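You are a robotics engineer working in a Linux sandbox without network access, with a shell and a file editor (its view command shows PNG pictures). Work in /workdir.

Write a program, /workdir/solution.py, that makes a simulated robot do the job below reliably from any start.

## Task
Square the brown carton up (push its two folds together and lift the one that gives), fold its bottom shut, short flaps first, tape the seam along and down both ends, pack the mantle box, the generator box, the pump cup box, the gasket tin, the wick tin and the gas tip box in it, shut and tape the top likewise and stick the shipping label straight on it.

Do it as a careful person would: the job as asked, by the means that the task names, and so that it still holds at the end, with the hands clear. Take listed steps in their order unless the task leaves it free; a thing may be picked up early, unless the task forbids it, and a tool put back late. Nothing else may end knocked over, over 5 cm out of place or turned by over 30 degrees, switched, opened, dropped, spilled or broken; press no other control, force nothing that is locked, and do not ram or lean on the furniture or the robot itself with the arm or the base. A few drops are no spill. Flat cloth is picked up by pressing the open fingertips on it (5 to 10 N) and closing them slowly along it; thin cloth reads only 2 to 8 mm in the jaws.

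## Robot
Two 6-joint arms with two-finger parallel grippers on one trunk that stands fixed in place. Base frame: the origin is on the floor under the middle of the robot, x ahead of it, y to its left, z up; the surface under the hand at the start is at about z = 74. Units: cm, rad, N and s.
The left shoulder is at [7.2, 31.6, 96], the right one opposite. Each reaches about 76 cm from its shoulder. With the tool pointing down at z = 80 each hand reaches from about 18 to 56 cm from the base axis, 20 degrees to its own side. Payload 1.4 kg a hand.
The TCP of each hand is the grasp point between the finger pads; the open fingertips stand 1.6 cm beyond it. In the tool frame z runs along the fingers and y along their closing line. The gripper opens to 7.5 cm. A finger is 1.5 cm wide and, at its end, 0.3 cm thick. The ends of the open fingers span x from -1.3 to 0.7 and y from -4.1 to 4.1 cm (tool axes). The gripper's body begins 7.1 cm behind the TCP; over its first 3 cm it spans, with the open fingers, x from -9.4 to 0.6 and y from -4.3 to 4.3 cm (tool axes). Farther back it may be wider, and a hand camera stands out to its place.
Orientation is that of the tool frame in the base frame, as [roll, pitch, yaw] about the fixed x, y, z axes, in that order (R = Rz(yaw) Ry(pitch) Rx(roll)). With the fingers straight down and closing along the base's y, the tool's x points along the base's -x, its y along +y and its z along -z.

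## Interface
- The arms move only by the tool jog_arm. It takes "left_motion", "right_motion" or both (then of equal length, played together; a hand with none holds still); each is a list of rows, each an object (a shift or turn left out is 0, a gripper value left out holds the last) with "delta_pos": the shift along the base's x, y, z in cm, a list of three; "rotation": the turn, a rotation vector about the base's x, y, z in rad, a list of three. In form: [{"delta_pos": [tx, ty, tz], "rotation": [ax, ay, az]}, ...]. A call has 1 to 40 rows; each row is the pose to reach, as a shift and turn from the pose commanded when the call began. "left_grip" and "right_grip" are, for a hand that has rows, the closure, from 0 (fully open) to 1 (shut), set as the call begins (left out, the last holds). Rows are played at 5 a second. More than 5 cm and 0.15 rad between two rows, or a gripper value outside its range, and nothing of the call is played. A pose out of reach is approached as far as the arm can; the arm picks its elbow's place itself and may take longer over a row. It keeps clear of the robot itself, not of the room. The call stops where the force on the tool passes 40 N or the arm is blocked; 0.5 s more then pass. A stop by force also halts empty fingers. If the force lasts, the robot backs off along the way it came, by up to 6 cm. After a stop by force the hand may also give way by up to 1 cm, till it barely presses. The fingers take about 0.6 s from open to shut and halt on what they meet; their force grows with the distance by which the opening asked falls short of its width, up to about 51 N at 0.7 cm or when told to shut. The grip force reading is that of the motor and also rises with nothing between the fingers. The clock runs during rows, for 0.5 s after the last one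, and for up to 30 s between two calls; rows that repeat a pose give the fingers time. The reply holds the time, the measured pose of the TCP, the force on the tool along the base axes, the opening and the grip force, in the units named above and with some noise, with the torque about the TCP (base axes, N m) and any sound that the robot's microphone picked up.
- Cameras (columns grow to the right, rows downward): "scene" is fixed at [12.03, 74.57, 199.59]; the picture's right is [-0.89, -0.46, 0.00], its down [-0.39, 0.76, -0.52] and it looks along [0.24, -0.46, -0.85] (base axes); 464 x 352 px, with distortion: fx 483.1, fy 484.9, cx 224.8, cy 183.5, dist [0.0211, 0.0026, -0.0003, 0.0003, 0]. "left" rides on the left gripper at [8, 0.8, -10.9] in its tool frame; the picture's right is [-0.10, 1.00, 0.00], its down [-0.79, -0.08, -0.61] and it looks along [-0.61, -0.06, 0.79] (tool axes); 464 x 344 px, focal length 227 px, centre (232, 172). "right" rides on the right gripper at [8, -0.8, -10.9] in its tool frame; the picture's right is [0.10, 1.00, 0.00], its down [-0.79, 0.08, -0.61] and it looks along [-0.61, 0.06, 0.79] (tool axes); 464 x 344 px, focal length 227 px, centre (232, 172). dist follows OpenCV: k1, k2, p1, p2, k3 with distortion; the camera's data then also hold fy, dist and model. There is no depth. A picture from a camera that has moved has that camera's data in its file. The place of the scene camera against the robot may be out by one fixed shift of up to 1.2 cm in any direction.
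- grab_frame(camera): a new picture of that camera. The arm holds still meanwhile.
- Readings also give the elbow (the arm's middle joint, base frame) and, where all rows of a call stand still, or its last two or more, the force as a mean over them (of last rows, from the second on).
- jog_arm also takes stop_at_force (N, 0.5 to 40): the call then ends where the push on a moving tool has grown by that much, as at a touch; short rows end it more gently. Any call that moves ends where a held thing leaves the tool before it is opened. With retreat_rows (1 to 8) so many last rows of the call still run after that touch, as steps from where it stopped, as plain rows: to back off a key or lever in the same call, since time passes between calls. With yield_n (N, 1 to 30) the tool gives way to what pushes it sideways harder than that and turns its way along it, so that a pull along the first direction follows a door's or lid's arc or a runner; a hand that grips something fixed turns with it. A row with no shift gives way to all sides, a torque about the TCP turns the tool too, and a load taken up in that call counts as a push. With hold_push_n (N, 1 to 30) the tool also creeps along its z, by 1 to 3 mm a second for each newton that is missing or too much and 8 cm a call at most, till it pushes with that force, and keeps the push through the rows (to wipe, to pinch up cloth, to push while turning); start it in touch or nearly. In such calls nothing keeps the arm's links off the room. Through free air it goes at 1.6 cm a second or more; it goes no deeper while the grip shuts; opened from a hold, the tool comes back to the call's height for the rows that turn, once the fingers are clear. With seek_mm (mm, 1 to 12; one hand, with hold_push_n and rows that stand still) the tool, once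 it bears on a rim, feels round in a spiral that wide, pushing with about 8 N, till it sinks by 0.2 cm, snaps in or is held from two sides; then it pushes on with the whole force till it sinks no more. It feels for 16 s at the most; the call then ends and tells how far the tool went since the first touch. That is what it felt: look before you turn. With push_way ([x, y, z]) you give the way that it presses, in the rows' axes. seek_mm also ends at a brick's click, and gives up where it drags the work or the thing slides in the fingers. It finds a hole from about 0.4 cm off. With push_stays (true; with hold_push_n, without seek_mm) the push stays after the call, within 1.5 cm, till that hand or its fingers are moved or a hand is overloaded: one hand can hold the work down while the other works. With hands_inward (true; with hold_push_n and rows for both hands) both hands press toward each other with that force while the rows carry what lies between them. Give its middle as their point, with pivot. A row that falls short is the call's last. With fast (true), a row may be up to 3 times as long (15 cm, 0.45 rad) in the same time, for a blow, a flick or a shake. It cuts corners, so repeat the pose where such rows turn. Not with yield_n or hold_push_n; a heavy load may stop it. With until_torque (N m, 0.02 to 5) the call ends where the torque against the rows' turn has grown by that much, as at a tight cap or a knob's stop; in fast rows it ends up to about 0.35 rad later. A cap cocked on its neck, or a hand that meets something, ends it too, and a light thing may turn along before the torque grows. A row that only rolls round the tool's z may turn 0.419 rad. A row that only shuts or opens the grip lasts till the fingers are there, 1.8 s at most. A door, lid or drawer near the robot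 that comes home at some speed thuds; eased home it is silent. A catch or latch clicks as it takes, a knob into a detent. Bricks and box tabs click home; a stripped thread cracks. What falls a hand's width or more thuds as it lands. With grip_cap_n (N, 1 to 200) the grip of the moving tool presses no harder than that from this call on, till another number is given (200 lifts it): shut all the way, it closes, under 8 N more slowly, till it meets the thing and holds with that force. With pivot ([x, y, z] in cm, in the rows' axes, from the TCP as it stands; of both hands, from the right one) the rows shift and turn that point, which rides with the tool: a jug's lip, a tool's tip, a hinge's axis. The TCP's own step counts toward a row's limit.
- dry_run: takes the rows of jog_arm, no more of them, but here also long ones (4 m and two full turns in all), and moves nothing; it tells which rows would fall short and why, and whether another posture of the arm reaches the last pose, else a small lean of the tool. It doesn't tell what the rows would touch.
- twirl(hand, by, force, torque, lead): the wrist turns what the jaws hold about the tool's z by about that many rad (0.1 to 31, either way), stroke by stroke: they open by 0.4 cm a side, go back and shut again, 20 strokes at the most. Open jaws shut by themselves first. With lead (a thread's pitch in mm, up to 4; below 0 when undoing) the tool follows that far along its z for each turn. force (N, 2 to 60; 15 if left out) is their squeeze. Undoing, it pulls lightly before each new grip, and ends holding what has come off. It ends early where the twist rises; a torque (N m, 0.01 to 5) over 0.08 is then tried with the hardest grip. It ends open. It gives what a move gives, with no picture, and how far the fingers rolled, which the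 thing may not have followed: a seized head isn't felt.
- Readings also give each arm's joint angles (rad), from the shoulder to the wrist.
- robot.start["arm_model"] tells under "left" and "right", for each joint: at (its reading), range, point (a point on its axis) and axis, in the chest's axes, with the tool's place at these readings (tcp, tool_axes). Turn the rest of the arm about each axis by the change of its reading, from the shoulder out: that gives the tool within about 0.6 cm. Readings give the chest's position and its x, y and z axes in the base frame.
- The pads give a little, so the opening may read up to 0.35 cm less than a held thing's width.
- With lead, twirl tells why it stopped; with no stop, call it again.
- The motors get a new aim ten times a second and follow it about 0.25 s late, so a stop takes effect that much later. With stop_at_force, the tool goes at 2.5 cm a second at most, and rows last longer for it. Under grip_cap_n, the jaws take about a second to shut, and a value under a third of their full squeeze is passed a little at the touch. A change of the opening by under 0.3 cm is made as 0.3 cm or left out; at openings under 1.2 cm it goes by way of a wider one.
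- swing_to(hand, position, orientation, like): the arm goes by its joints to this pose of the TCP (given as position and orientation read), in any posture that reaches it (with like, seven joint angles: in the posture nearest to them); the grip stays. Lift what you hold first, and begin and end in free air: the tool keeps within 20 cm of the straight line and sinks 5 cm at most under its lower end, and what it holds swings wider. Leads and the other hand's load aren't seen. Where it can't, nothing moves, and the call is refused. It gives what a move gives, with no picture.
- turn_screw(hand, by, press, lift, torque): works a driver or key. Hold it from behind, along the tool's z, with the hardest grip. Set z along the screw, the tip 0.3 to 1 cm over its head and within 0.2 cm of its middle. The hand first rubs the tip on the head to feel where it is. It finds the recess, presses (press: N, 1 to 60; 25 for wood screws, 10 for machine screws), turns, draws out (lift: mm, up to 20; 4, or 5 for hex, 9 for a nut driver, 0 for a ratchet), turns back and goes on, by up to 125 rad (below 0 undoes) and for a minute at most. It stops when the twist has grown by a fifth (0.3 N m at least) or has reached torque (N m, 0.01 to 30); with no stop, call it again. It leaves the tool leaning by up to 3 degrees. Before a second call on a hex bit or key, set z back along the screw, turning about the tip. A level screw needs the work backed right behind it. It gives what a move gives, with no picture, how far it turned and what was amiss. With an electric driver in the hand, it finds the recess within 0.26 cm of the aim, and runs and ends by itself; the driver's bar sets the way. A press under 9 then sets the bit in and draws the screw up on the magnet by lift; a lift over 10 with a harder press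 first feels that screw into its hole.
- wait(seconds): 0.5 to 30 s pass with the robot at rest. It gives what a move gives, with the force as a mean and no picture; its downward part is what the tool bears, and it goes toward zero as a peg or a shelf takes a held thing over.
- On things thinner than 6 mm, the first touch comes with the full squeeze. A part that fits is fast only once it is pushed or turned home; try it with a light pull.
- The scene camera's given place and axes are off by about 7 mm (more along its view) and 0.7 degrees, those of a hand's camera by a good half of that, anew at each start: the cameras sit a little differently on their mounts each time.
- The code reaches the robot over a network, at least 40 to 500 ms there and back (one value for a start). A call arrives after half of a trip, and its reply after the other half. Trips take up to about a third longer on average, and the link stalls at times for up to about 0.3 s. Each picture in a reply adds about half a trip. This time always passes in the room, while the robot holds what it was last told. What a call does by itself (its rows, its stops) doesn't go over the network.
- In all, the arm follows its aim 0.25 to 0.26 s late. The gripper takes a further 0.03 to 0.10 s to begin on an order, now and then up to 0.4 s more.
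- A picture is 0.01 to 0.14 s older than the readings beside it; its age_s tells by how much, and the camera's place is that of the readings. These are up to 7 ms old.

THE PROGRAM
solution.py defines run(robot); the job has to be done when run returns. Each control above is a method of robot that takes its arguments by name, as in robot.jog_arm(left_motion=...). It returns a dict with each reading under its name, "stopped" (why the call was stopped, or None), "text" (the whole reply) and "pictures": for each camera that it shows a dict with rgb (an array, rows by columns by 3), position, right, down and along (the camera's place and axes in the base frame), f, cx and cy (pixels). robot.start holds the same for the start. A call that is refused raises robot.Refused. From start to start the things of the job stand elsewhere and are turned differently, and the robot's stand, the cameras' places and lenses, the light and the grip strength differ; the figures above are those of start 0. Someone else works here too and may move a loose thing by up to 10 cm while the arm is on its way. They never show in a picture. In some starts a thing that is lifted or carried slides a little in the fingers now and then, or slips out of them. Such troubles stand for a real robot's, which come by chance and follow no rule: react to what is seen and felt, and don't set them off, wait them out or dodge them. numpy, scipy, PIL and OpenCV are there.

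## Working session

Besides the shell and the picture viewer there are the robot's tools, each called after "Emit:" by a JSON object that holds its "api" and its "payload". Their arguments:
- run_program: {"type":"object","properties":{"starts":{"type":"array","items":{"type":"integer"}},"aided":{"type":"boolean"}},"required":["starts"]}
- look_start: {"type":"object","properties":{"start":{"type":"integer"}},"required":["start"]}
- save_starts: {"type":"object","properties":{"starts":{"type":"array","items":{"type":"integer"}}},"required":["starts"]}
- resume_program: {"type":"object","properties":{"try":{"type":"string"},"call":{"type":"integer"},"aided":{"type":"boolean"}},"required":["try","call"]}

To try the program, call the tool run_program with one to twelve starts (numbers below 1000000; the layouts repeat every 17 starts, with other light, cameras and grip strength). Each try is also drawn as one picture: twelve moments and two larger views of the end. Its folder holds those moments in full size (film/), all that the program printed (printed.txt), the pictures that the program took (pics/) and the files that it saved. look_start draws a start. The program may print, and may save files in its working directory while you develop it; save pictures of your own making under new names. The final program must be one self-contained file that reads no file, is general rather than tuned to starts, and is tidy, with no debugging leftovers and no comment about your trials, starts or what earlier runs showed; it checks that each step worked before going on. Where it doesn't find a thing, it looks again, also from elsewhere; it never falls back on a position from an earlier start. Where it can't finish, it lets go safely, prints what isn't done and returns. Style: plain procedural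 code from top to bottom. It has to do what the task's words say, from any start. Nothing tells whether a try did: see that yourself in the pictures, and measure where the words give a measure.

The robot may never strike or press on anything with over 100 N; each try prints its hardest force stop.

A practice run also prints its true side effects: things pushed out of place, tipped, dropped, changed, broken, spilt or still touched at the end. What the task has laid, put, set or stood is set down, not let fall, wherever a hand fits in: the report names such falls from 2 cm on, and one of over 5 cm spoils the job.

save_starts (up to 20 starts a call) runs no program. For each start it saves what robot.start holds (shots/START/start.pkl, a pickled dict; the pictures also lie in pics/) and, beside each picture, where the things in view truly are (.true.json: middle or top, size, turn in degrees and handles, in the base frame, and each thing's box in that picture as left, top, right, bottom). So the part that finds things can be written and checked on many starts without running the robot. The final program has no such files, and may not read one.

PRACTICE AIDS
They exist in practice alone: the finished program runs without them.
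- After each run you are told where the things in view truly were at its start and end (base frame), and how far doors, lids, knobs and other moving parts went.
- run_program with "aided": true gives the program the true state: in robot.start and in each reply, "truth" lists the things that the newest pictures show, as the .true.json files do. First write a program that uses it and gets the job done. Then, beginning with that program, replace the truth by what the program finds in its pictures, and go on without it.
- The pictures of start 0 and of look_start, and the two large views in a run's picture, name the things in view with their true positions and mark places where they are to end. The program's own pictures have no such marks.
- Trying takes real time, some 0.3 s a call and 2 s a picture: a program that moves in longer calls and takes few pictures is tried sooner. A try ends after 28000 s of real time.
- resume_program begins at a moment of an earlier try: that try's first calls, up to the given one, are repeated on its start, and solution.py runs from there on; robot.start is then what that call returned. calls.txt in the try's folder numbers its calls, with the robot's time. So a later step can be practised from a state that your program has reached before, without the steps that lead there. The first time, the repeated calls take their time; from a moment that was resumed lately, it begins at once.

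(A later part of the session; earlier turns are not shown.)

```bash
cd /workdir && cat p/p1_geometry.py p/p2_motion.py
```

```text
"""Set up a flat carton, tape its bottom, pack the order, tape its top and label it.

Lengths are in cm, forces in N, angles in degrees (joint angles in rad). A pose is a point and a matrix whose
columns are the tool's axes; a waypoint is a pose, optionally with the force that the hand is to exert there.
"""
import itertools
import math
import re

import cv2
import numpy as np

X, Y, Z = np.eye(3)
ZERO = np.zeros(3)
SIDE = {'left': 1.0, 'right': -1.0}
TABLE = 74.0
BOARD = 75.2                      # top of the two boards
HALF_LENGTH, HALF_WIDTH, HEIGHT = 11.0, 7.5, 10.1      # inside of the carton
FLAP, CARD = 7.5, 0.35


class Trouble(Exception):
    """A step did not work."""


class Slipped(Trouble):
    """The tape gun has left the fingers."""


# ---------------------------------------------------------------- geometry

def vec(*values):
    return np.array(values, float)


def unit(v):
    return v / np.linalg.norm(v)


def level(v):
    return v * (1, 1, 0)


def sin(degrees):
    return math.sin(math.radians(degrees))


def cos(degrees):
    return math.cos(math.radians(degrees))


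def cross(a, b):
    return vec(a[1] * b[2] - a[2] * b[1], a[2] * b[0] - a[0] * b[2], a[0] * b[1] - a[1] * b[0])


def rotation(vector):
    return cv2.Rodrigues(np.asarray(vector, float))[0]


def turn(axis, degrees):
    return rotation(unit(axis) * math.radians(degrees))


def between(A, B):
    """Rotation vector that takes the axes A to the axes B."""
    return cv2.Rodrigues(B @ A.T)[0].ravel()


def tool(z, x):
    """Axes with the given z, and with x as near to the given one as can be."""
    z = unit(z)
    x = unit(x - z * (x @ z))
    return np.array([x, cross(z, x), z]).T


def tilted(toward, degrees):
    """Straight down, leant toward a level direction."""
    return toward * sin(degrees) - Z * cos(degrees)


def direction(degrees):
    return vec(cos(degrees), sin(degrees), 0)


def heading(v):
    return math.degrees(math.atan2(v[1], v[0]))


def wrapped(angle, period=360):
    return (angle + period / 2) % period - period / 2


# ---------------------------------------------------------------- the arms

LOW = vec(-2.58, -1.536, 0.27, -1.536, 0.035, -2.06)
HIGH = vec(3.02, 2.06, 3.054, 1.536, 3.107, 2.06)
UPPER_ARM, FOREARM, FOREARM_ANGLE = 26.4, math.hypot(24.5, 6), math.atan2(6, 24.5)
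FLANGE = np.array([-Z, Y, X]).T
STIFFNESS = vec(80, 80, 80, 10, 10, 10)                      # of the motors, N m / rad
FRICTION = vec(4.5, 13, 9, 5, 5, 7) / 1000                   # lag that it causes, rad
FLEX = np.radians([0.06, 0.06, 0.05, 0.25, 0.75, 0.65])      # give behind the encoders, rad / N m
PLAY = np.radians([0, 0.06, 0.02, 0.16, 0.15, 0.06])
LINK_WEIGHTS = vec(14.4, 9.6, 4.6, 3.9, 7.4)
HAND_CORNERS = np.array([[9, 0, -10.9], [-9.4, 4.3, -7.1], [-9.4, -4.3, -7.1], [0.6, 4.3, -7.1], [0.6, -4.3, -7.1], [-4.4, 0, -14]])
HAND_CAPSULES = np.array([[4.01, -6.49, -3.39, -8.55, 5.74, -0.46, 0.21], [-4.43, 0.57, -7.07, -2.34, 0.46, -16.74, 0.73],
                          [3.52, 1.25, -8.02, 11.33, 0.02, -11.65, 0.6], [-6, -10.24, -11.95, -0.4, 7.65, -9.77, 0.85],
                          [1.47, -1.59, 7.25, -6.7, -4.31, -4.29, 0.54], [-10.36, -5.82, -10.33, -13.29, 4.26, -13.87, 0.59]])

joint_error = {hand: np.zeros(6) for hand in SIDE}           # true angle less its reading, found by calibrate()
base_error = {hand: ZERO for hand in SIDE}                   # shift of the whole arm, likewise
mount_error = {hand: np.zeros(6) for hand in SIDE}           # shift and turn of the hand's camera, likewise


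def shoulder(hand):
    return vec(6, 30 * SIDE[hand], 96) + base_error[hand]


def outward(hand, p):
    return unit(level(p - shoulder(hand)))


def forward(hand, q):
    """TCP, tool axes, and a point on and the axis of each joint."""
    s = SIDE[hand]
    chain = [(shoulder(hand), -s * Z, q[0]), (2 * X, Y, q[1]), (UPPER_ARM * Z, Y, q[2] - math.pi / 2),
             (vec(24.5, 0, 6), Y, q[3]), (7.4 * X, s * Z, q[4] - math.pi / 2), (ZERO, -s * X, q[5])]
    p, R, points, axes = ZERO, np.eye(3), [], []
    for offset, axis, angle in chain:
        p = p + R @ offset
        points.append(p)
        axes.append(R @ axis)
        R = R @ rotation(axis * angle)
    return p + R @ vec(16.63, 0, -4.4), R @ FLANGE, np.array(points), np.array(axes)


def inverse(hand, p, R):
    """Joint angles for a pose; the elbow's goes on below its limit where the pose is too far."""
    s = SIDE[hand]
    d = p - 16.63 * R[:, 2] - 4.4 * R[:, 0] - shoulder(hand)
    swing = math.atan2(d[1], d[0])
    M = rotation(-swing * Z) @ R @ FLANGE.T
    pitch = math.atan2(-M[2, 0], M[0, 0])
    r, z = math.hypot(d[0], d[1]) - 2 - 7.4 * math.cos(pitch), d[2] + 7.4 * math.sin(pitch)
    c = (r * r + z * z - UPPER_ARM ** 2 - FOREARM ** 2) / (2 * UPPER_ARM * FOREARM)
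    bend = math.acos(max(c, -1)) if c < 1 else 3 * (1 - c)
    lift = math.atan2(r, z) - math.atan2(FOREARM * math.sin(bend), UPPER_ARM + FOREARM * math.cos(bend))
    elbow = bend + FOREARM_ANGLE
    return vec(-s * swing, lift, elbow, wrapped(pitch - lift - elbow + math.pi / 2, 2 * math.pi),
               math.pi / 2 + s * math.asin(min(1, max(-1, M[1, 0]))), -s * math.atan2(-M[1, 2], M[1, 1]))


def jacobian(hand, q):
    """Joint torques per unit of force (N) and torque (N m) at the TCP."""
    p, _, points, axes = forward(hand, q)
    return np.hstack([np.cross(axes, p - points) / 100, axes])


def own_weight(hand, q):
    """Joint torques from the arm's weight."""
    p, R, points, axes = forward(hand, q)
    centres = np.vstack([(points[1:4] + points[2:5]) / 2, points[4], p + R @ vec(-3.5, 0, -10)])
    moments = (centres - points[:, None]) * (np.triu(np.ones((6, 5)), -1) * LINK_WEIGHTS)[..., None]
    return (axes * np.cross(moments.sum(1), -Z)).sum(1) / 100


def give(torques):
    return FLEX * torques + PLAY * np.tanh(torques / 0.05)


def stand_room(hand, q):
    """How far the camera and the wrist stay off the robot's stand and the upper arm, beyond what the controller insists on."""
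    p, R, points, _ = forward(hand, q)
    camera, upper_arm = p + R @ vec(8, 0, -10.9), unit(points[2] - points[1])
    along = np.clip((camera - points[1]) @ upper_arm, 0, UPPER_ARM)
    parts = np.vstack([camera, points[3:5]]) - base_error[hand]
    return min(np.linalg.norm(camera - points[1] - along * upper_arm) - np.interp(along, (5, 8), (7.6, 6.7)),
               *(np.hypot(np.maximum(parts[:, 0] - 14.7, 0), np.maximum(parts[:, 2] - 85, 0)) - (4.3, 6.3, 5.4)))


def margin(hand, p, R, *_):
    """How far a pose stays inside the joints' ranges and off the robot's stand, in rad or tens of cm."""
    q = inverse(hand, p, R)
    read = q - joint_error[hand]
    joints = np.minimum(np.minimum(q, read) - LOW, HIGH - np.maximum(q, read))
    joints[2] *= 0.25 if joints[2] > 0 else 1
    return min(joints.min(), stand_room(hand, read) / 10)


def lean(hand, p, R, wanted=0.09):
    """The axes R, leant away from the shoulder by as little as it takes to reach p."""
    axis, options = cross(outward(hand, p), Z), []
    for angle in range(0, 62, 2):
        room = margin(hand, p, turn(axis, angle) @ R)
        options.append((min(room, wanted) - 0.0015 * angle, angle))
        if room > wanted:
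            break
    return turn(axis, max(options)[1]) @ R


def clearance(poses):
    """Room between the two arms, at commanded poses, beyond what the controller insists on."""
    parts = []
    for hand, (p, R, *_) in poses.items():
        p, joints = p - base_error[hand], forward(hand, inverse(hand, p, R))[2] - base_error[hand]
        mirror = vec(1, SIDE[hand], 1)
        parts.append((np.vstack([p + HAND_CAPSULES[:, :3] * mirror @ R.T, joints[1:4]]),
                      np.vstack([p + HAND_CAPSULES[:, 3:6] * mirror @ R.T, joints[2:5]]),
                      np.r_[HAND_CAPSULES[:, 6], 5.72, 4.06, 2.71]))
    (a, b, r1), (c, d, r2) = parts
    u, v, w = (b - a)[:, None], d - c, a[:, None] - c
    uu, uv, vv, uw, vw = ((m * n).sum(-1) for m, n in ((u, u), (u, v), (v, v), (u, w), (v, w)))
    s = np.clip((uv * vw - vv * uw) / (uu * vv - uv * uv + 1e-9), 0, 1)
    t = np.clip((uv * s + vw) / vv, 0, 1)
    s = np.clip((uv * t - uw) / uu, 0, 1)
    return (np.linalg.norm(w + s[..., None] * u - t[..., None] * v, axis=-1) - r1[:, None] - r2).min()


# ---------------------------------------------------------------- moving

OPEN = 7.5
MOST_LAG = 7.0                    # farther behind its command than this, an arm soon counts as blocked
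TIP = vec(-0.3, 0, 1.55)          # end of the shut fingers, in the tool's axes
link = {}                         # the robot and its newest reply
heard = []                        # sounds that the robot has reported
command, aim = {}, {}             # per hand: the pose last commanded, and the true waypoint that it was to bring about
lag, bias = {}, {}                # per hand: joint angles added to commands against friction and what else is missed
load = {hand: (0, ZERO, ZERO) for hand in SIDE}              # weight held, its centre, and the point that does the pushing
borne = {hand: 0.0 for hand in SIDE}                         # as much of that weight as the hand has taken up


def readings(hand):
    return np.delete(link['reply'][hand + '_joint angles'], 2)


def width(hand):
    return link['reply'][hand + '_gripper_width']


def grips(hand):
    return width(hand) > 0.12 and link['reply'][hand + '_gripper_force'] > 5


def torques(hand, q, R, force):
    """What the joints give to exert a force and bear the load."""
    _, centre, tip = load[hand]
    weight = borne[hand] * Z
    return jacobian(hand, q) @ np.r_[force + weight, (cross(R @ centre, weight) + cross(R @ tip, force)) / 100]


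def strain(hand):
    """Joint torques as the motors' lag behind their command shows them."""
    behind = inverse(hand, *command[hand]) - readings(hand)
    return STIFFNESS * (behind - np.clip(behind, -0.7 * FRICTION, 0.7 * FRICTION))


def pose(hand):
    """Where the hand truly is."""
    q = readings(hand)
    return forward(hand, q + joint_error[hand] + give(own_weight(hand, q) - strain(hand)))[:2]


def effort(hand):
    """The force that the hand exerts."""
    q = readings(hand)
    R = forward(hand, q)[1]
    idle = torques(hand, q, R, ZERO)
    J = np.array([torques(hand, q, R, axis) - idle for axis in np.eye(3)]).T
    doubt = STIFFNESS * FRICTION
    return np.linalg.lstsq(J / doubt[:, None], (strain(hand) - idle) / doubt, rcond=None)[0]


def restart(hand):
    """Take the hand's present pose as its command, as the robot does after a stop."""
    command[hand] = forward(hand, readings(hand))[:2]
    aim[hand] = pose(hand) + (ZERO,)
    lag[hand], bias[hand], borne[hand] = np.zeros(6), np.zeros(6), 0.0


def blend(a, b, part):
    """The pose or waypoint that lies a part of the way from a to b."""
    return (a[0] + part * (b[0] - a[0]), rotation(part * between(a[1], b[1])) @ a[1],
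            *[f + part * (g - f) for f, g in zip(a[2:], b[2:])])


def divide(start, goals, shift, angle):
    """Steps from start through the goals (each a pose or waypoint per hand), none longer than given."""
    steps = []
    for goal in goals:
        count = math.ceil(max(1e-6, *[max(np.linalg.norm(b[0] - a[0]) / shift, np.linalg.norm(between(a[1], b[1])) / angle,
                                          *[np.linalg.norm(g - f) / 1.8 for f, g in zip(a[2:], b[2:])])
                                      for a, b in ((start[hand], goal[hand]) for hand in goal)]))
        steps += [{hand: blend(start[hand], goal[hand], k / count) for hand in goal} for k in range(1, count + 1)]
        start = goal
    return steps


def command_for(hand, waypoint):
    """The pose to command next so that the soft arm truly comes to the waypoint."""
    p, R, force = waypoint
    q = inverse(hand, p, R)
    lag[hand] = np.clip(lag[hand] + 4 * (q - inverse(hand, *aim[hand][:2])), -FRICTION, FRICTION)
    borne[hand] += np.clip(load[hand][0] - borne[hand], -0.7, 0.7)
    aim[hand] = waypoint
    given = torques(hand, q, R, force)
    given *= MOST_LAG / max(MOST_LAG, 100 * np.linalg.norm(jacobian(hand, q)[:, :3].T @ (given / STIFFNESS)))
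    q = q - joint_error[hand] - give(own_weight(hand, q) - given) + given / STIFFNESS + lag[hand] + bias[hand]
    return forward(hand, np.clip(q, LOW + 0.005, HIGH - 0.005))[:2]


def realign(hand):
    """Make the robot's command the one on record again."""
    p, R = command[hand]
    angles = [math.atan2(R[2, 1], R[2, 2]), -math.asin(R[2, 0]), math.atan2(R[1, 0], R[0, 0])]
    try:
        link['reply'] = link['robot'].swing_to(hand=hand, position=(p - base_error[hand]).tolist(), orientation=angles,
                                               like=list(link['reply'][hand + '_joint angles']))
    except link['robot'].Refused:
        restart(hand)
    if link['reply']['stopped']:
        restart(hand)


def play(poses, jaws, options):
    """Have the robot go through the poses. Tells whether it got to their end, or nearly."""
    hands, missed = list(poses[0]), 0
    while poses and missed < 2.5:
        poses = divide(command, poses, 4.8, 0.145)
        call = dict(options, **{hand + '_grip': float(1 - opening / OPEN) for hand, opening in jaws.items()})
        for hand in hands:
            p, R = command[hand]
            call[hand + '_motion'] = [{'delta_pos': (one[hand][0] - p).tolist(), 'rotation': between(R, one[hand][1]).tolist()}
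                                      for one in poses[:40]]
        reply = link['reply'] = link['robot'].jog_arm(**call)
        heard.extend(re.findall(r'\w+', reply['text'].partition('heard:')[2].partition('\n')[0]))
        if reply['stopped']:
            for hand in SIDE:
                restart(hand)
            return False
        shorts = re.findall(r'(\w+) hand out of reach.*?row (\d+): .*?short by ([\d.]+) cm', reply['text'])
        played = min([len(poses), 40] + [int(row) for _, row, _ in shorts])
        command.update(poses[played - 1])
        poses = poses[played:]
        for hand, _, distance in shorts:
            if hand in jaws and float(distance) == 0:          # jaws that open under strain leave the hand where it stands
                command[hand] = forward(hand, readings(hand))[:2]
                missed += 0.1
            else:
                missed += 0.2 + float(distance)
    for hand in hands if missed > 0.15 else ():
        if missed >= 2.5:
            restart(hand)
        realign(hand)
    return missed < 2.5


def move(paths, step=2.6, angle=0.08, jaws=None, hold=0, **options):
    """Take one hand or both through as many waypoints each. Tells whether they got through without a stop."""
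    goals = [{hand: (*w, ZERO)[:3] for hand, w in zip(paths, ways)} for ways in zip(*paths.values())]
    steps = divide(aim, goals, step, angle)
    if min(margin(hand, *w) for one in steps for hand, w in one.items()) < -0.15:
        raise Trouble('a pose is out of reach')
    poses = [{hand: command_for(hand, w) for hand, w in one.items()} for one in steps + steps[-1:] * hold]
    return play(poses, jaws or {}, options)


def go(hand, *waypoints, jaws=None, **options):
    return move({hand: waypoints}, jaws=None if jaws is None else {hand: jaws}, **options)


def grip(hand, opening, hold=3, **options):
    return go(hand, aim[hand], jaws=opening, hold=hold, **options)


def settle(hand, tolerance=0.12):
    """In free air, correct what the hand has fallen short of its aim."""
    for _ in range(2):
        p, R = pose(hand)
        if np.linalg.norm(p - aim[hand][0]) < tolerance:
            return
        miss = inverse(hand, *aim[hand][:2]) - inverse(hand, p, R)
        push = np.where(np.abs(miss) > 0.002, np.sign(miss) * FRICTION, lag[hand])
        bias[hand] = bias[hand] + np.where(push * lag[hand] > 0, miss, 0)
        lag[hand] = push
        go(hand, aim[hand], hold=1)


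def tipped(p, R, force=ZERO):
    """The waypoint that puts the fingertips, or the middle between them, at p."""
    return p - R @ TIP, R, force


def leaning(hand, p, R, force=ZERO):
    """The same, with the axes leant as far as reaching there takes."""
    return tipped(p, lean(hand, p - R @ TIP, R), force)


def over(hand, p, R, height):
    """A reachable pose that lies so far back from p."""
    p = p - height * unit(R[:, 2] - Z) - 0.3 * max(0, height - 4) * outward(hand, p) * (np.linalg.norm(level(p - shoulder(hand))) > 42)
    return p, lean(hand, p, R, 0.07)


def both(*stages, **options):
    """Move both hands; each stage is a function that gives a hand's waypoint."""
    return move({hand: [stage(hand) for stage in stages] for hand in SIDE}, **options)


def by_joints(hand, *poses, count=6):
    """Waypoints from the first of the poses through the others, evenly spaced in the joints."""
    angles = [inverse(hand, *one[:2]) for one in poses]
    return [forward(hand, a + (b - a) * k / count)[:2] for a, b in zip(angles, angles[1:]) for k in range(1, count + 1)]


def parked(hand):
    return vec(32, 28 * SIDE[hand], 103), tool(vec(0.35, -0.2 * SIDE[hand], -1), -X)


def swing(goals, **options):
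    """Move hands quickly by their joints; goals holds as many poses for each."""
    return move({hand: by_joints(hand, aim[hand], *poses) for hand, poses in goals.items()}, step=3.5, angle=0.12, **options)


def withdraw(hand):
    """Let go, rise and park."""
    p, R, _ = aim[hand]
    high = level(p) + max(p[2], 102) * Z
    go(hand, (p, R), jaws=min(OPEN, width(hand) + 2), hold=3)
    go(hand, (high, lean(hand, high, R)))
    swing({hand: [parked(hand)]}, jaws={hand: OPEN})
```

```bash
cd /workdir && cat p/p3_views.py p/p4_fit.py p/p5_things.py
```

```text
# ---------------------------------------------------------------- pictures

FOCAL, CENTRE = 227.2, vec(231.5, 171.5)
MOUNT = {hand: (vec(8.0, 0.8 * s, -10.93), tool(vec(-0.6093, -0.0598 * s, 0.7907), vec(-0.0977 * s, 0.9952, 0)))
         for hand, s in SIDE.items()}
FINGER_ENDS = np.array([[0.6, -3.9, 1.5], [0.6, 3.86, 1.5]])          # of the open jaws, in the tool's axes
MARK = vec(46.5, 24, 75)
OWN_HAND = np.array([[168, 128], [186, 148], [182, 235], [275, 235], [275, 148], [292, 125], [320, 150], [400, 205],
                     [435, 260], [464, 344], [0, 344], [20, 265], [60, 210], [140, 152]])

white = {hand: np.zeros(2) for hand in SIDE}                 # each camera's colour cast


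def make_view(hand, picture, jaws_open=True):
    """A picture with the joint readings that it was taken at and a mask of what the hand leaves free."""
    place, axes = MOUNT[hand]
    R = np.array([picture[key] for key in ('right', 'down', 'along')]).T @ axes.T
    q = inverse(hand, np.array(picture['position']) - R @ place + base_error[hand], R)
    rgb = np.asarray(picture['rgb'], np.uint8)
    free = np.ones(rgb.shape[:2], np.uint8)
    cv2.fillPoly(free, [OWN_HAND], 0)
    if not jaws_open:
        free[125:, 100:364] = 0
    view = {'hand': hand, 'q': q + give(own_weight(hand, q)), 'rgb': rgb, 'free': free}
    view['camera'] = camera_pose(view)
    return view


def mounted(hand):
    """The camera's place and axes in the tool's."""
    return MOUNT[hand][0] + mount_error[hand][:3], MOUNT[hand][1] @ rotation(mount_error[hand][3:])


def camera_pose(view):
    p, R = forward(view['hand'], view['q'] + joint_error[view['hand']])[:2]
    place, axes = mounted(view['hand'])
    return p + R @ place, R @ axes


def project(camera, points):
    """Pixels of points; those behind the camera land far outside the picture."""
    local = (points - camera[0]) @ camera[1]
    return np.where(local[..., 2:] > 1, CENTRE + FOCAL * local[..., :2] / np.maximum(local[..., 2:], 1), -9999)


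def sample(image, pixels):
    """Values of an image at an array of pixels with two leading axes; 0 outside."""
    return cv2.remap(image, pixels.astype(np.float32), None, cv2.INTER_LINEAR)


def features(view):
    """Rays to and descriptors of the distinct points of a picture."""
    points, codes = cv2.SIFT_create(0, 3, 0.015).detectAndCompute(cv2.cvtColor(view['rgb'], cv2.COLOR_RGB2GRAY), view['free'])
    if len(points) < 2:
        return np.zeros((2, 3)) + Z, np.zeros((2, 128))
    rays = np.c_[(np.array([point.pt for point in points]) - 0.25 - CENTRE) / FOCAL, np.ones(len(points))]
    return rays / np.linalg.norm(rays, axis=1, keepdims=True), np.sqrt(codes / codes.sum(1, keepdims=True))


def epipolar(cameras, pairs):
    """By how many pixels each pair of rays misses meeting."""
    i, j, a, b = pairs
    places, axes = (np.array(part) for part in zip(*cameras))
    a, b, base = np.einsum('nij,nj->ni', axes[i], a), np.einsum('nij,nj->ni', axes[j], b), places[j] - places[i]
    return FOCAL * (np.cross(a, b) * base).sum(1) / np.sqrt((np.cross(base, a) ** 2 + np.cross(base, b) ** 2).sum(1))


def match(views):
    """Pairs of rays from two views that seem to show the same point."""
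    found = [features(view) for view in views]
    parts = []
    for i, (rays, codes) in enumerate(found):
        for j, (other_rays, other_codes) in enumerate(found[:i]):
            unlike = 1 - codes @ other_codes.T
            best, two = unlike.argmin(1), np.partition(unlike, 1, axis=1)
            sure = (two[:, 0] < 0.6 * two[:, 1]) & (unlike.argmin(0)[best] == np.arange(len(best)))
            parts.append((np.full(sure.sum(), i), np.full(sure.sum(), j), rays[sure], other_rays[best[sure]]))
    pairs = [np.concatenate(part) for part in zip(*parts)]
    near = np.abs(epipolar([view['camera'] for view in views], pairs)) < 28
    return [part[near] for part in pairs]


def finger_ends(views):
    """Pixels of the two fingertips, which stay dark while the background changes."""
    bright = np.percentile([view['rgb'].max(2) for view in views], 85, axis=0).astype(np.float32)
    ends = []
    for column, row in project(MOUNT[views[0]['hand']], FINGER_ENDS).round().astype(int):
        patch = cv2.resize(bright[row - 16:row + 24, column - 20:column + 20], None, fx=4, fy=4)
        dark = patch < (np.percentile(patch, 3) + np.median(patch[:60])) / 2
        _, parts, sizes, _ = cv2.connectedComponentsWithStats(dark.astype(np.uint8))
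        rows, columns = np.nonzero(parts == 1 + sizes[1:, cv2.CC_STAT_AREA].argmax())
        ends.append((column - 20.375 + columns[rows < rows.min() + 12].mean() / 4, row - 16.375 + rows.min() / 4))
    return np.array(ends)


def improve(misses, x, prior, spread, scale, trust):
    """One robust Gauss-Newton step. misses(x) are in pixels; those far beyond the scale count little."""
    r = misses(x)
    J = np.array([(misses(x + 1e-4 * spread * e) - r) / 1e-4 for e in np.eye(len(x))]).T
    weights = trust / scale ** 2 / (1 + (r / scale) ** 2) ** 2
    return x - spread * np.linalg.solve(J.T @ (J * weights[:, None]) + np.eye(len(x)), J.T @ (weights * r) + (x - prior) / spread)


def look(hand):
    picture = link['robot'].grab_frame(camera=hand)['pictures'][hand]
    return make_view(hand, picture, width(hand) > OPEN - 0.5)


def viewpoint(hand, target, offset):
    """A pose that puts the camera at an offset from the target and shows that clear of the fingers."""
    for nearer in (0, 3, 6, 9, 12):
        place = target + offset - nearer * outward(hand, target + offset)
        sight = tool(target - place, -outward(hand, target) - Z)
        R = turn(sight[:, 1], 17) @ sight
        if margin(hand, place - R @ MOUNT[hand][0], R) > 0.06:
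            break
    return place - R @ MOUNT[hand][0], R


def watch(target, hands=SIDE, offset=vec(-16, 19, 26)):
    """Views of a place, each hand's from its own side. A hand that does not look makes way, unless it bears a load."""
    goals = {hand: [parked(hand)] for hand in SIDE if not load[hand][0]}
    goals.update({hand: [viewpoint(hand, target, offset * (1, SIDE[hand], 1))] for hand in hands})
    swing(goals, jaws=dict.fromkeys(hands, OPEN), hold=3)
    views = [look(hand) for hand in hands]
    for hand in goals:
        if np.abs(inverse(hand, *command[hand]) - readings(hand))[:3].max() > 0.03:
            realign(hand)
    return views


def adopt(errors):
    """Set the errors of both arms. The readings are true, or nearly so, at one mark on the table."""
    for hand, values in zip(SIDE, errors.reshape(2, -1)):
        joint_error[hand], mount_error[hand], base_error[hand] = values[:6], values[6:12], ZERO
        mark = MARK * (1, SIDE[hand], 1)
        q = inverse(hand, mark, tool(-Z, -X))
        base_error[hand] = mark + values[12:] - forward(hand, q + values[:6] + give(own_weight(hand, q)))[0]


def calibrate(views):
    """Find the errors of the joints' readings and of the cameras' mounts from how the views agree."""
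    pairs = match(views)
    if len(pairs[0]) < 200:
        raise Trouble('the pictures show too little to calibrate the arms')
    ends = {hand: finger_ends([view for view in views if view['hand'] == hand]) for hand in SIDE}

    def misses(errors):
        adopt(errors)
        tips = [project(mounted(hand), FINGER_ENDS) - ends[hand] for hand in SIDE]
        return np.r_[epipolar([camera_pose(view) for view in views], pairs), np.tile(np.ravel(tips), 40) / 2]

    spread = np.tile(np.r_[np.radians([0.3, 0.3, 0.3, 2, 1.7, 2]), [0.25] * 3, [0.004] * 3, [0.2] * 3], 2)
    errors, before = np.zeros(len(spread)), dict(base_error)
    for scale in (20, 14, 10, 6, 4, 3, 2, 1.5, 1, 1):
        errors = improve(misses, errors, 0, spread, scale, 0.08)
    agreed = np.median(np.abs(misses(errors))) < 1.5
    for hand in SIDE:
        command[hand] = (command[hand][0] + base_error[hand] - before[hand], command[hand][1])
        aim[hand] = pose(hand) + (ZERO,)
    for view in views:
        view['camera'] = camera_pose(view)
    if not agreed:
        raise Trouble('the views do not agree')


# ---------------------------------------------------------------- finding things

HUES = {'tan': (57, 24, 0.16), 'red': (5, 24, 0.25), 'blue': (-125, 45, 0.13), 'green': (135, 35, 0.14),
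        'yellow': (81, 11, 0.55), 'orange': (60, 20, 0.62)}          # hue, its tolerance, least saturation


def ramp(values, middle, span):
    return np.clip((values - middle) / span + 0.5, 0, 1)


def tones(view):
    return np.log(cv2.GaussianBlur(view['rgb'].astype(np.float32), (0, 0), 0.7) + 8)


def balance(views):
    """Take each camera's colour cast from the greys that fill most of its pictures."""
    for hand in SIDE:
        chroma = -np.diff(np.vstack([tones(view)[view['free'] > 0][::11] for view in views if view['hand'] == hand]))
        for radius in (0.25, 0.15, 0.1, 0.08, 0.08):
            white[hand] = np.median(chroma[np.linalg.norm(chroma - white[hand], axis=1) < radius], axis=0)


def colour_map(view, colour):
    """How well each pixel has the colour, from 0 to 1."""
    if view.get('map for') != colour:
        tone = tones(view)
        a, b = np.moveaxis(-np.diff(tone) - white[view['hand']].astype(np.float32), 2, 0)
        saturation = np.hypot(a, b)
        if colour in HUES:
            hue, tolerance, least = HUES[colour]
            off = np.abs(wrapped(np.degrees(np.arctan2(b, a)) - hue))
            likeness = ramp(saturation, least, 0.6 * least) * ramp(-off, -tolerance, 0.6 * tolerance)
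        else:
            wood = tone[..., 1][colour_map(view, 'tan') * view['free'] > 0.5]
            light = tone[..., 1] - (np.percentile(wood, 65) if len(wood) > 500 else np.median(tone[..., 1]))
            shade = {'white': ramp(light, 0.22, 0.15), 'black': ramp(-light, 0.4, 0.3), 'plain': 1}[colour]
            likeness = ramp(-saturation, -0.16, 0.1) * shade
        view['map'], view['map for'] = likeness, colour
    return view['map']


def edge_maps(view, colour, blur):
    """The slope of the colour's map, and the strength of any edges by twice their direction."""
    if 'edges' not in view:
        tone = tones(view)
        planes = np.dstack([tone.mean(2), -1.5 * np.diff(tone)])
        dx, dy = (cv2.Sobel(planes, -1, i, 1 - i, scale=1 / 8) for i in (1, 0))
        doubled = np.dstack([(dx * dx - dy * dy).sum(2), 2 * (dx * dy).sum(2)])
        size = np.linalg.norm(doubled, axis=2, keepdims=True) ** 0.5
        view['edges'] = doubled / (size + 0.01) / (size + 0.07)
    if view.get('maps for') != (colour, blur):
        slopes = [cv2.Sobel(colour_map(view, colour), -1, i, 1 - i, scale=1 / 8) for i in (1, 0)]
        maps = np.dstack(slopes + [0.35 * view['edges']]) * view['free'][..., None]
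        view['maps'], view['maps for'] = cv2.GaussianBlur(maps, (0, 0), blur) * np.float32(2.5 * math.hypot(blur, 1)), (colour, blur)
    return view['maps']


def covered(rays, corners, faces, before=np.inf):
    """Which rays meet one of the faces before so many of their lengths; all as seen from the camera."""
    hidden = np.zeros(len(rays), bool)
    for face in faces:
        v = corners[face]
        sides = np.cross(v, np.roll(v, -1, 0))
        normal = sides.sum(0)
        depth = normal @ v[0]
        hidden |= (rays @ sides.T * depth > 0).all(1) & (abs(depth) < before * np.abs(rays @ normal) + 1e-9)
    return hidden


def spots_along(corners, edges, count):
    """About so many points on the edges: for each its two corners, and how far it lies from the first to the second."""
    lengths = [np.linalg.norm(corners[i] - corners[j]) for i, j in edges]
    spots = [(i, j, (k + 0.5) / n) for (i, j), length in zip(edges, lengths)
             for n in [math.ceil(count * length / sum(lengths))] for k in range(n)]
    return [np.array(column) for column in zip(*spots)]


def support(shapes, faces, spots, views, colour, blur):
    """How well the views bear out the edges of each of some like shapes, which is about 1 at best."""
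    first, second, part = spots
    along = shapes[:, second] - shapes[:, first]
    points = shapes[:, first] + along * part[:, None]
    scores, count = np.zeros(len(shapes)), len(part) / 8
    for view in views:
        place = view['camera'][0]
        rays, corners = points[0] - place, shapes[0] - place
        seen = (sample(view['free'], project(view['camera'], points[:1]))[0] > 0) & ~covered(rays, corners, faces, 0.985)
        if seen.sum() < 5:
            continue
        across = np.cross(along[0, seen], rays[seen])
        across *= 0.008 * np.linalg.norm(rays[seen], axis=1, keepdims=True) / np.linalg.norm(across, axis=1, keepdims=True)
        inward = 1.0 * covered(rays[seen] + across, corners, faces) - covered(rays[seen] - across, corners, faces)
        pixels = project(view['camera'], points[:, seen])
        tangent = project(view['camera'], points[:, seen] + 0.01 * along[:, seen]) - pixels
        dx, dy = np.moveaxis(tangent / (np.linalg.norm(tangent, axis=2, keepdims=True) + 1e-9), 2, 0)
        maps = np.moveaxis(sample(edge_maps(view, colour, blur), pixels), 2, 0)
        scores += (inward * (maps[0] * dy - maps[1] * dx) + maps[2] * (dy * dy - dx * dx) - 2 * maps[3] * dx * dy).sum(1) / 2
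        count += seen.sum()
    return scores / count


def fit(model, x, spread, views, colour, rounds=16):
    """Fit a model, which maps parameters to corners and faces, to the views. Gives the parameters and their support."""
    x, scatter, random = np.array(x, float), np.diag(np.square(spread)), np.random.default_rng(0)
    prior = x.copy()
    corners, faces = model(x)
    spots = spots_along(corners, sorted({tuple(sorted(pair)) for face in faces for pair in zip(face, face[1:] + face[:1])}), 220)
    for blur in np.repeat([5, 3, 1.7, 0.8], rounds // 4):
        tries = np.vstack([x, random.multivariate_normal(x, scatter, 50 + 25 * len(x))])
        scores = support(np.array([model(one)[0] for one in tries]), faces, spots, views, colour, blur)
        scores -= 0.004 * (((tries - prior) / spread) ** 2).sum(1)
        best = tries[np.argsort(-scores)[:len(tries) // 10]]
        scatter = 0.3 * scatter + 0.7 * (best - x).T @ (best - x) / len(best)
        x = best.mean(0)
    return x, scores.max()


def best_fit(model, starts, spread, views, colour, rounds=16):
    return max((fit(model, x, spread, views, colour, rounds) for x in starts), key=lambda found: found[1])


def prism(outline, low, high):
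    """Corners and faces of an upright solid."""
    n = len(outline)
    sides = [[k, (k + 1) % n, n + (k + 1) % n, n + k] for k in range(n)]
    return np.vstack([outline + high * Z, outline + low * Z]), [list(range(n))] + (sides if low < high else [])


def rectangle(length, breadth):
    return np.array([[1, 1, 0], [-1, 1, 0], [-1, -1, 0], [1, -1, 0]]) * vec(length, breadth, 0) / 2


def circle(diameter):
    return np.array([[cos(angle), sin(angle), 0] for angle in range(0, 360, 24)]) * diameter / 2


def joined(*solids):
    starts = np.cumsum([0] + [len(corners) for corners, _ in solids])
    return (np.vstack([corners for corners, _ in solids]),
            [[start + k for k in face] for start, (_, faces) in zip(starts, solids) for face in faces])


def placed(solid):
    """The model of a rigid thing, whose parameters are its x, y, heading and, if given, a change of height."""
    return lambda x: (solid[0] @ turn(Z, x[2]).T + vec(x[0], x[1], sum(x[3:])), solid[1])


CELL = 0.4
GRID = np.dstack(np.meshgrid(np.arange(14, 90, CELL), np.arange(-76, 76, CELL), [0], indexing='ij'))


def overhead(views, colour, height):
    """How well each cell of the grid has the colour, supposing that it lies at the height."""
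    total, weight = 0, 0.05
    points = GRID + height * Z
    for view in views:
        pixels, sight = project(view['camera'], points), view['camera'][0] - points
        steep = sample(view['free'], pixels) * (sight[..., 2] / np.linalg.norm(sight, axis=2)) ** 4
        total, weight = total + steep * sample(colour_map(view, colour), pixels), weight + steep
    return (total / weight).astype(np.float32)


def likeliest(plan, outline, headings, allowed=1, rim=1.6):
    """Where and how turned an outline or a solid covers most of a plan, and least around it: x, y and heading."""
    corners, faces = outline if isinstance(outline, tuple) else prism(outline, 0, 0)
    reach = math.ceil((np.linalg.norm(level(corners), axis=1).max() + rim) / CELL) + 2
    best = []
    for angle in headings:
        inner = np.zeros((2 * reach + 1,) * 2, np.uint8)
        cells = (corners @ turn(Z, angle).T)[:, 1::-1] / CELL + reach
        for face in faces:
            cv2.fillPoly(inner, [cells[face].round().astype(np.int32)], 1)
        around = (cv2.distanceTransform(1 - inner, cv2.DIST_L2, 3) < rim / CELL) & (inner == 0)
        response = cv2.filter2D(plan, -1, inner / inner.sum() - around / around.sum(), borderType=cv2.BORDER_CONSTANT) * allowed
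        best.append((*GRID.reshape(-1, 3)[response.argmax(), :2], angle, response.max()))
    return np.array(max(best, key=lambda one: one[3]))


# ---------------------------------------------------------------- the things of the job

ORDER = {'mantle box': ('red', 7, 5, 3), 'generator box': ('blue', 9, 2.6, 2.4), 'pump cup box': ('green', 5, 4, 2.8),
         'gasket tin': ('yellow', 5, 5, 2.4), 'wick tin': ('black', 4.2, 4.2, 3.2), 'gas tip box': ('white', 4.2, 3.6, 2.6)}
ORDER_BOARD, TOOL_BOARD, FLAT, LABEL = rectangle(21, 32), rectangle(35, 30), rectangle(25.1, 37), rectangle(11.4, 7.6)
FEEDER_TOP, GUN_MIDDLE = 82.7, 78.1

# The gun's red handle and hub as it lies, from its roller. The flat carton's short panel lies along its +y.
GUN = joined(prism(rectangle(12.6, 2.15) + vec(-22.85, 3.08, 0), 76.7, 79.5), prism(circle(7.3) + vec(-10.5, 5.86, 0), 80.45, 80.45))
FLAT_CARTON = joined(prism(rectangle(25.1, 21.75) - 7.625 * Y, 75.2, 75.2), prism(rectangle(24.8, 14.7) + 11.15 * Y, 74.9, 74.9))


def within(centre, radius):
    return np.linalg.norm(GRID[..., :2] - centre[:2], axis=2) < radius


def inside(outline, place, margin=0, points=GRID):
    """Which of the points lie over a rectangle, with a margin."""
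    return (np.abs((level(points) - vec(place[0], place[1], 0)) @ turn(Z, place[2])) <= outline.max(0) + margin).all(-1)


def least_score(name):
    return 0.13 if ORDER[name][0] == 'black' else 0.2


def fit_item(name, views, guess):
    colour, length, breadth, height = ORDER[name]
    solid = prism(circle(length) if 'tin' in name else rectangle(length, breadth), BOARD + height * (colour == 'white'), BOARD + height)
    starts = [np.r_[guess[:2], guess[2] + quarter, 0] for quarter in (0, 90)[:1 + (0 < length - breadth < 1.5)]]
    return best_fit(placed(solid), starts, [0.6, 0.6, 8, 0.15], views, colour)


def find_item(name, views, allowed):
    colour, length, breadth, height = ORDER[name]
    outline, headings = (circle(length), [0]) if 'tin' in name else (rectangle(length, breadth), range(0, 180, 15))
    return fit_item(name, views, likeliest(overhead(views, colour, BOARD + height - 0.5), outline, headings, allowed))


def find_gun(views, allowed):
    guess = likeliest(overhead(views, 'red', 80), GUN, range(-60, 61, 6), allowed)
    return fit(placed(GUN), guess[:3], [0.8, 0.8, 3], views, 'red')


def find_label(views, allowed):
    guess = likeliest(overhead(views, 'white', FEEDER_TOP), LABEL, range(-45, 46, 9), allowed)
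    return fit(placed(prism(LABEL, FEEDER_TOP, FEEDER_TOP)), np.r_[guess[:3], 0], [0.7, 0.7, 5, 0.2], views, 'white')


def find_board(outline, views, allowed, headings):
    guess = likeliest(overhead(views, 'tan', BOARD), outline, headings, allowed, rim=2.5)
    return fit(placed(prism(outline, TABLE, BOARD)), guess[:3], [1, 1, 3], views, 'tan')


def find_flat(views, allowed):
    guess = likeliest(overhead(views, 'tan', 75) * allowed, FLAT, range(-90, 90, 4), rim=2.5)
    return best_fit(placed(FLAT_CARTON), [guess[:3], guess[:3] + (0, 0, 180)], [0.8, 0.8, 2.5], views, 'tan')


def sheet_foot(views):
    """How near the instruction sheet comes."""
    sheet = cv2.erode(overhead(views, 'white', TABLE), np.ones((3, 15))) > 0.5
    return GRID[..., 0][sheet & (np.abs(GRID[..., 1]) < 18) & (GRID[..., 0] > 60)].min(initial=80) - CELL


def open_carton(rim):
    """The model of a standing carton: its x, y, heading and shear, and how far its far, near, left and right flaps are folded."""
    def model(x):
        ahead, left = direction(x[2]), direction(x[2] + 90 + x[3])
        corners, faces = prism(vec(x[0], x[1], 0) + rectangle(22.6, 15.6)[:, :2] @ (ahead, left), TABLE, rim)
        flaps = []
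        for (i, j), angle, drop in zip(((3, 0), (1, 2), (0, 1), (2, 3)), x[4:], (CARD, CARD, 0, 0)):
            along = unit(corners[j] - corners[i])
            inward = cross(Z, along)
            a, b = corners[[i, j]] + 0.15 * inward - drop * Z + np.outer((0.3 + drop, -0.3 - drop), along)
            reach = FLAP * (Z * cos(angle) + inward * sin(angle))
            flaps.append((np.array([a, b, b + reach, a + reach]), [[0, 1, 2, 3]]))
        return joined((corners, faces[1:]), *flaps)
    return model
```

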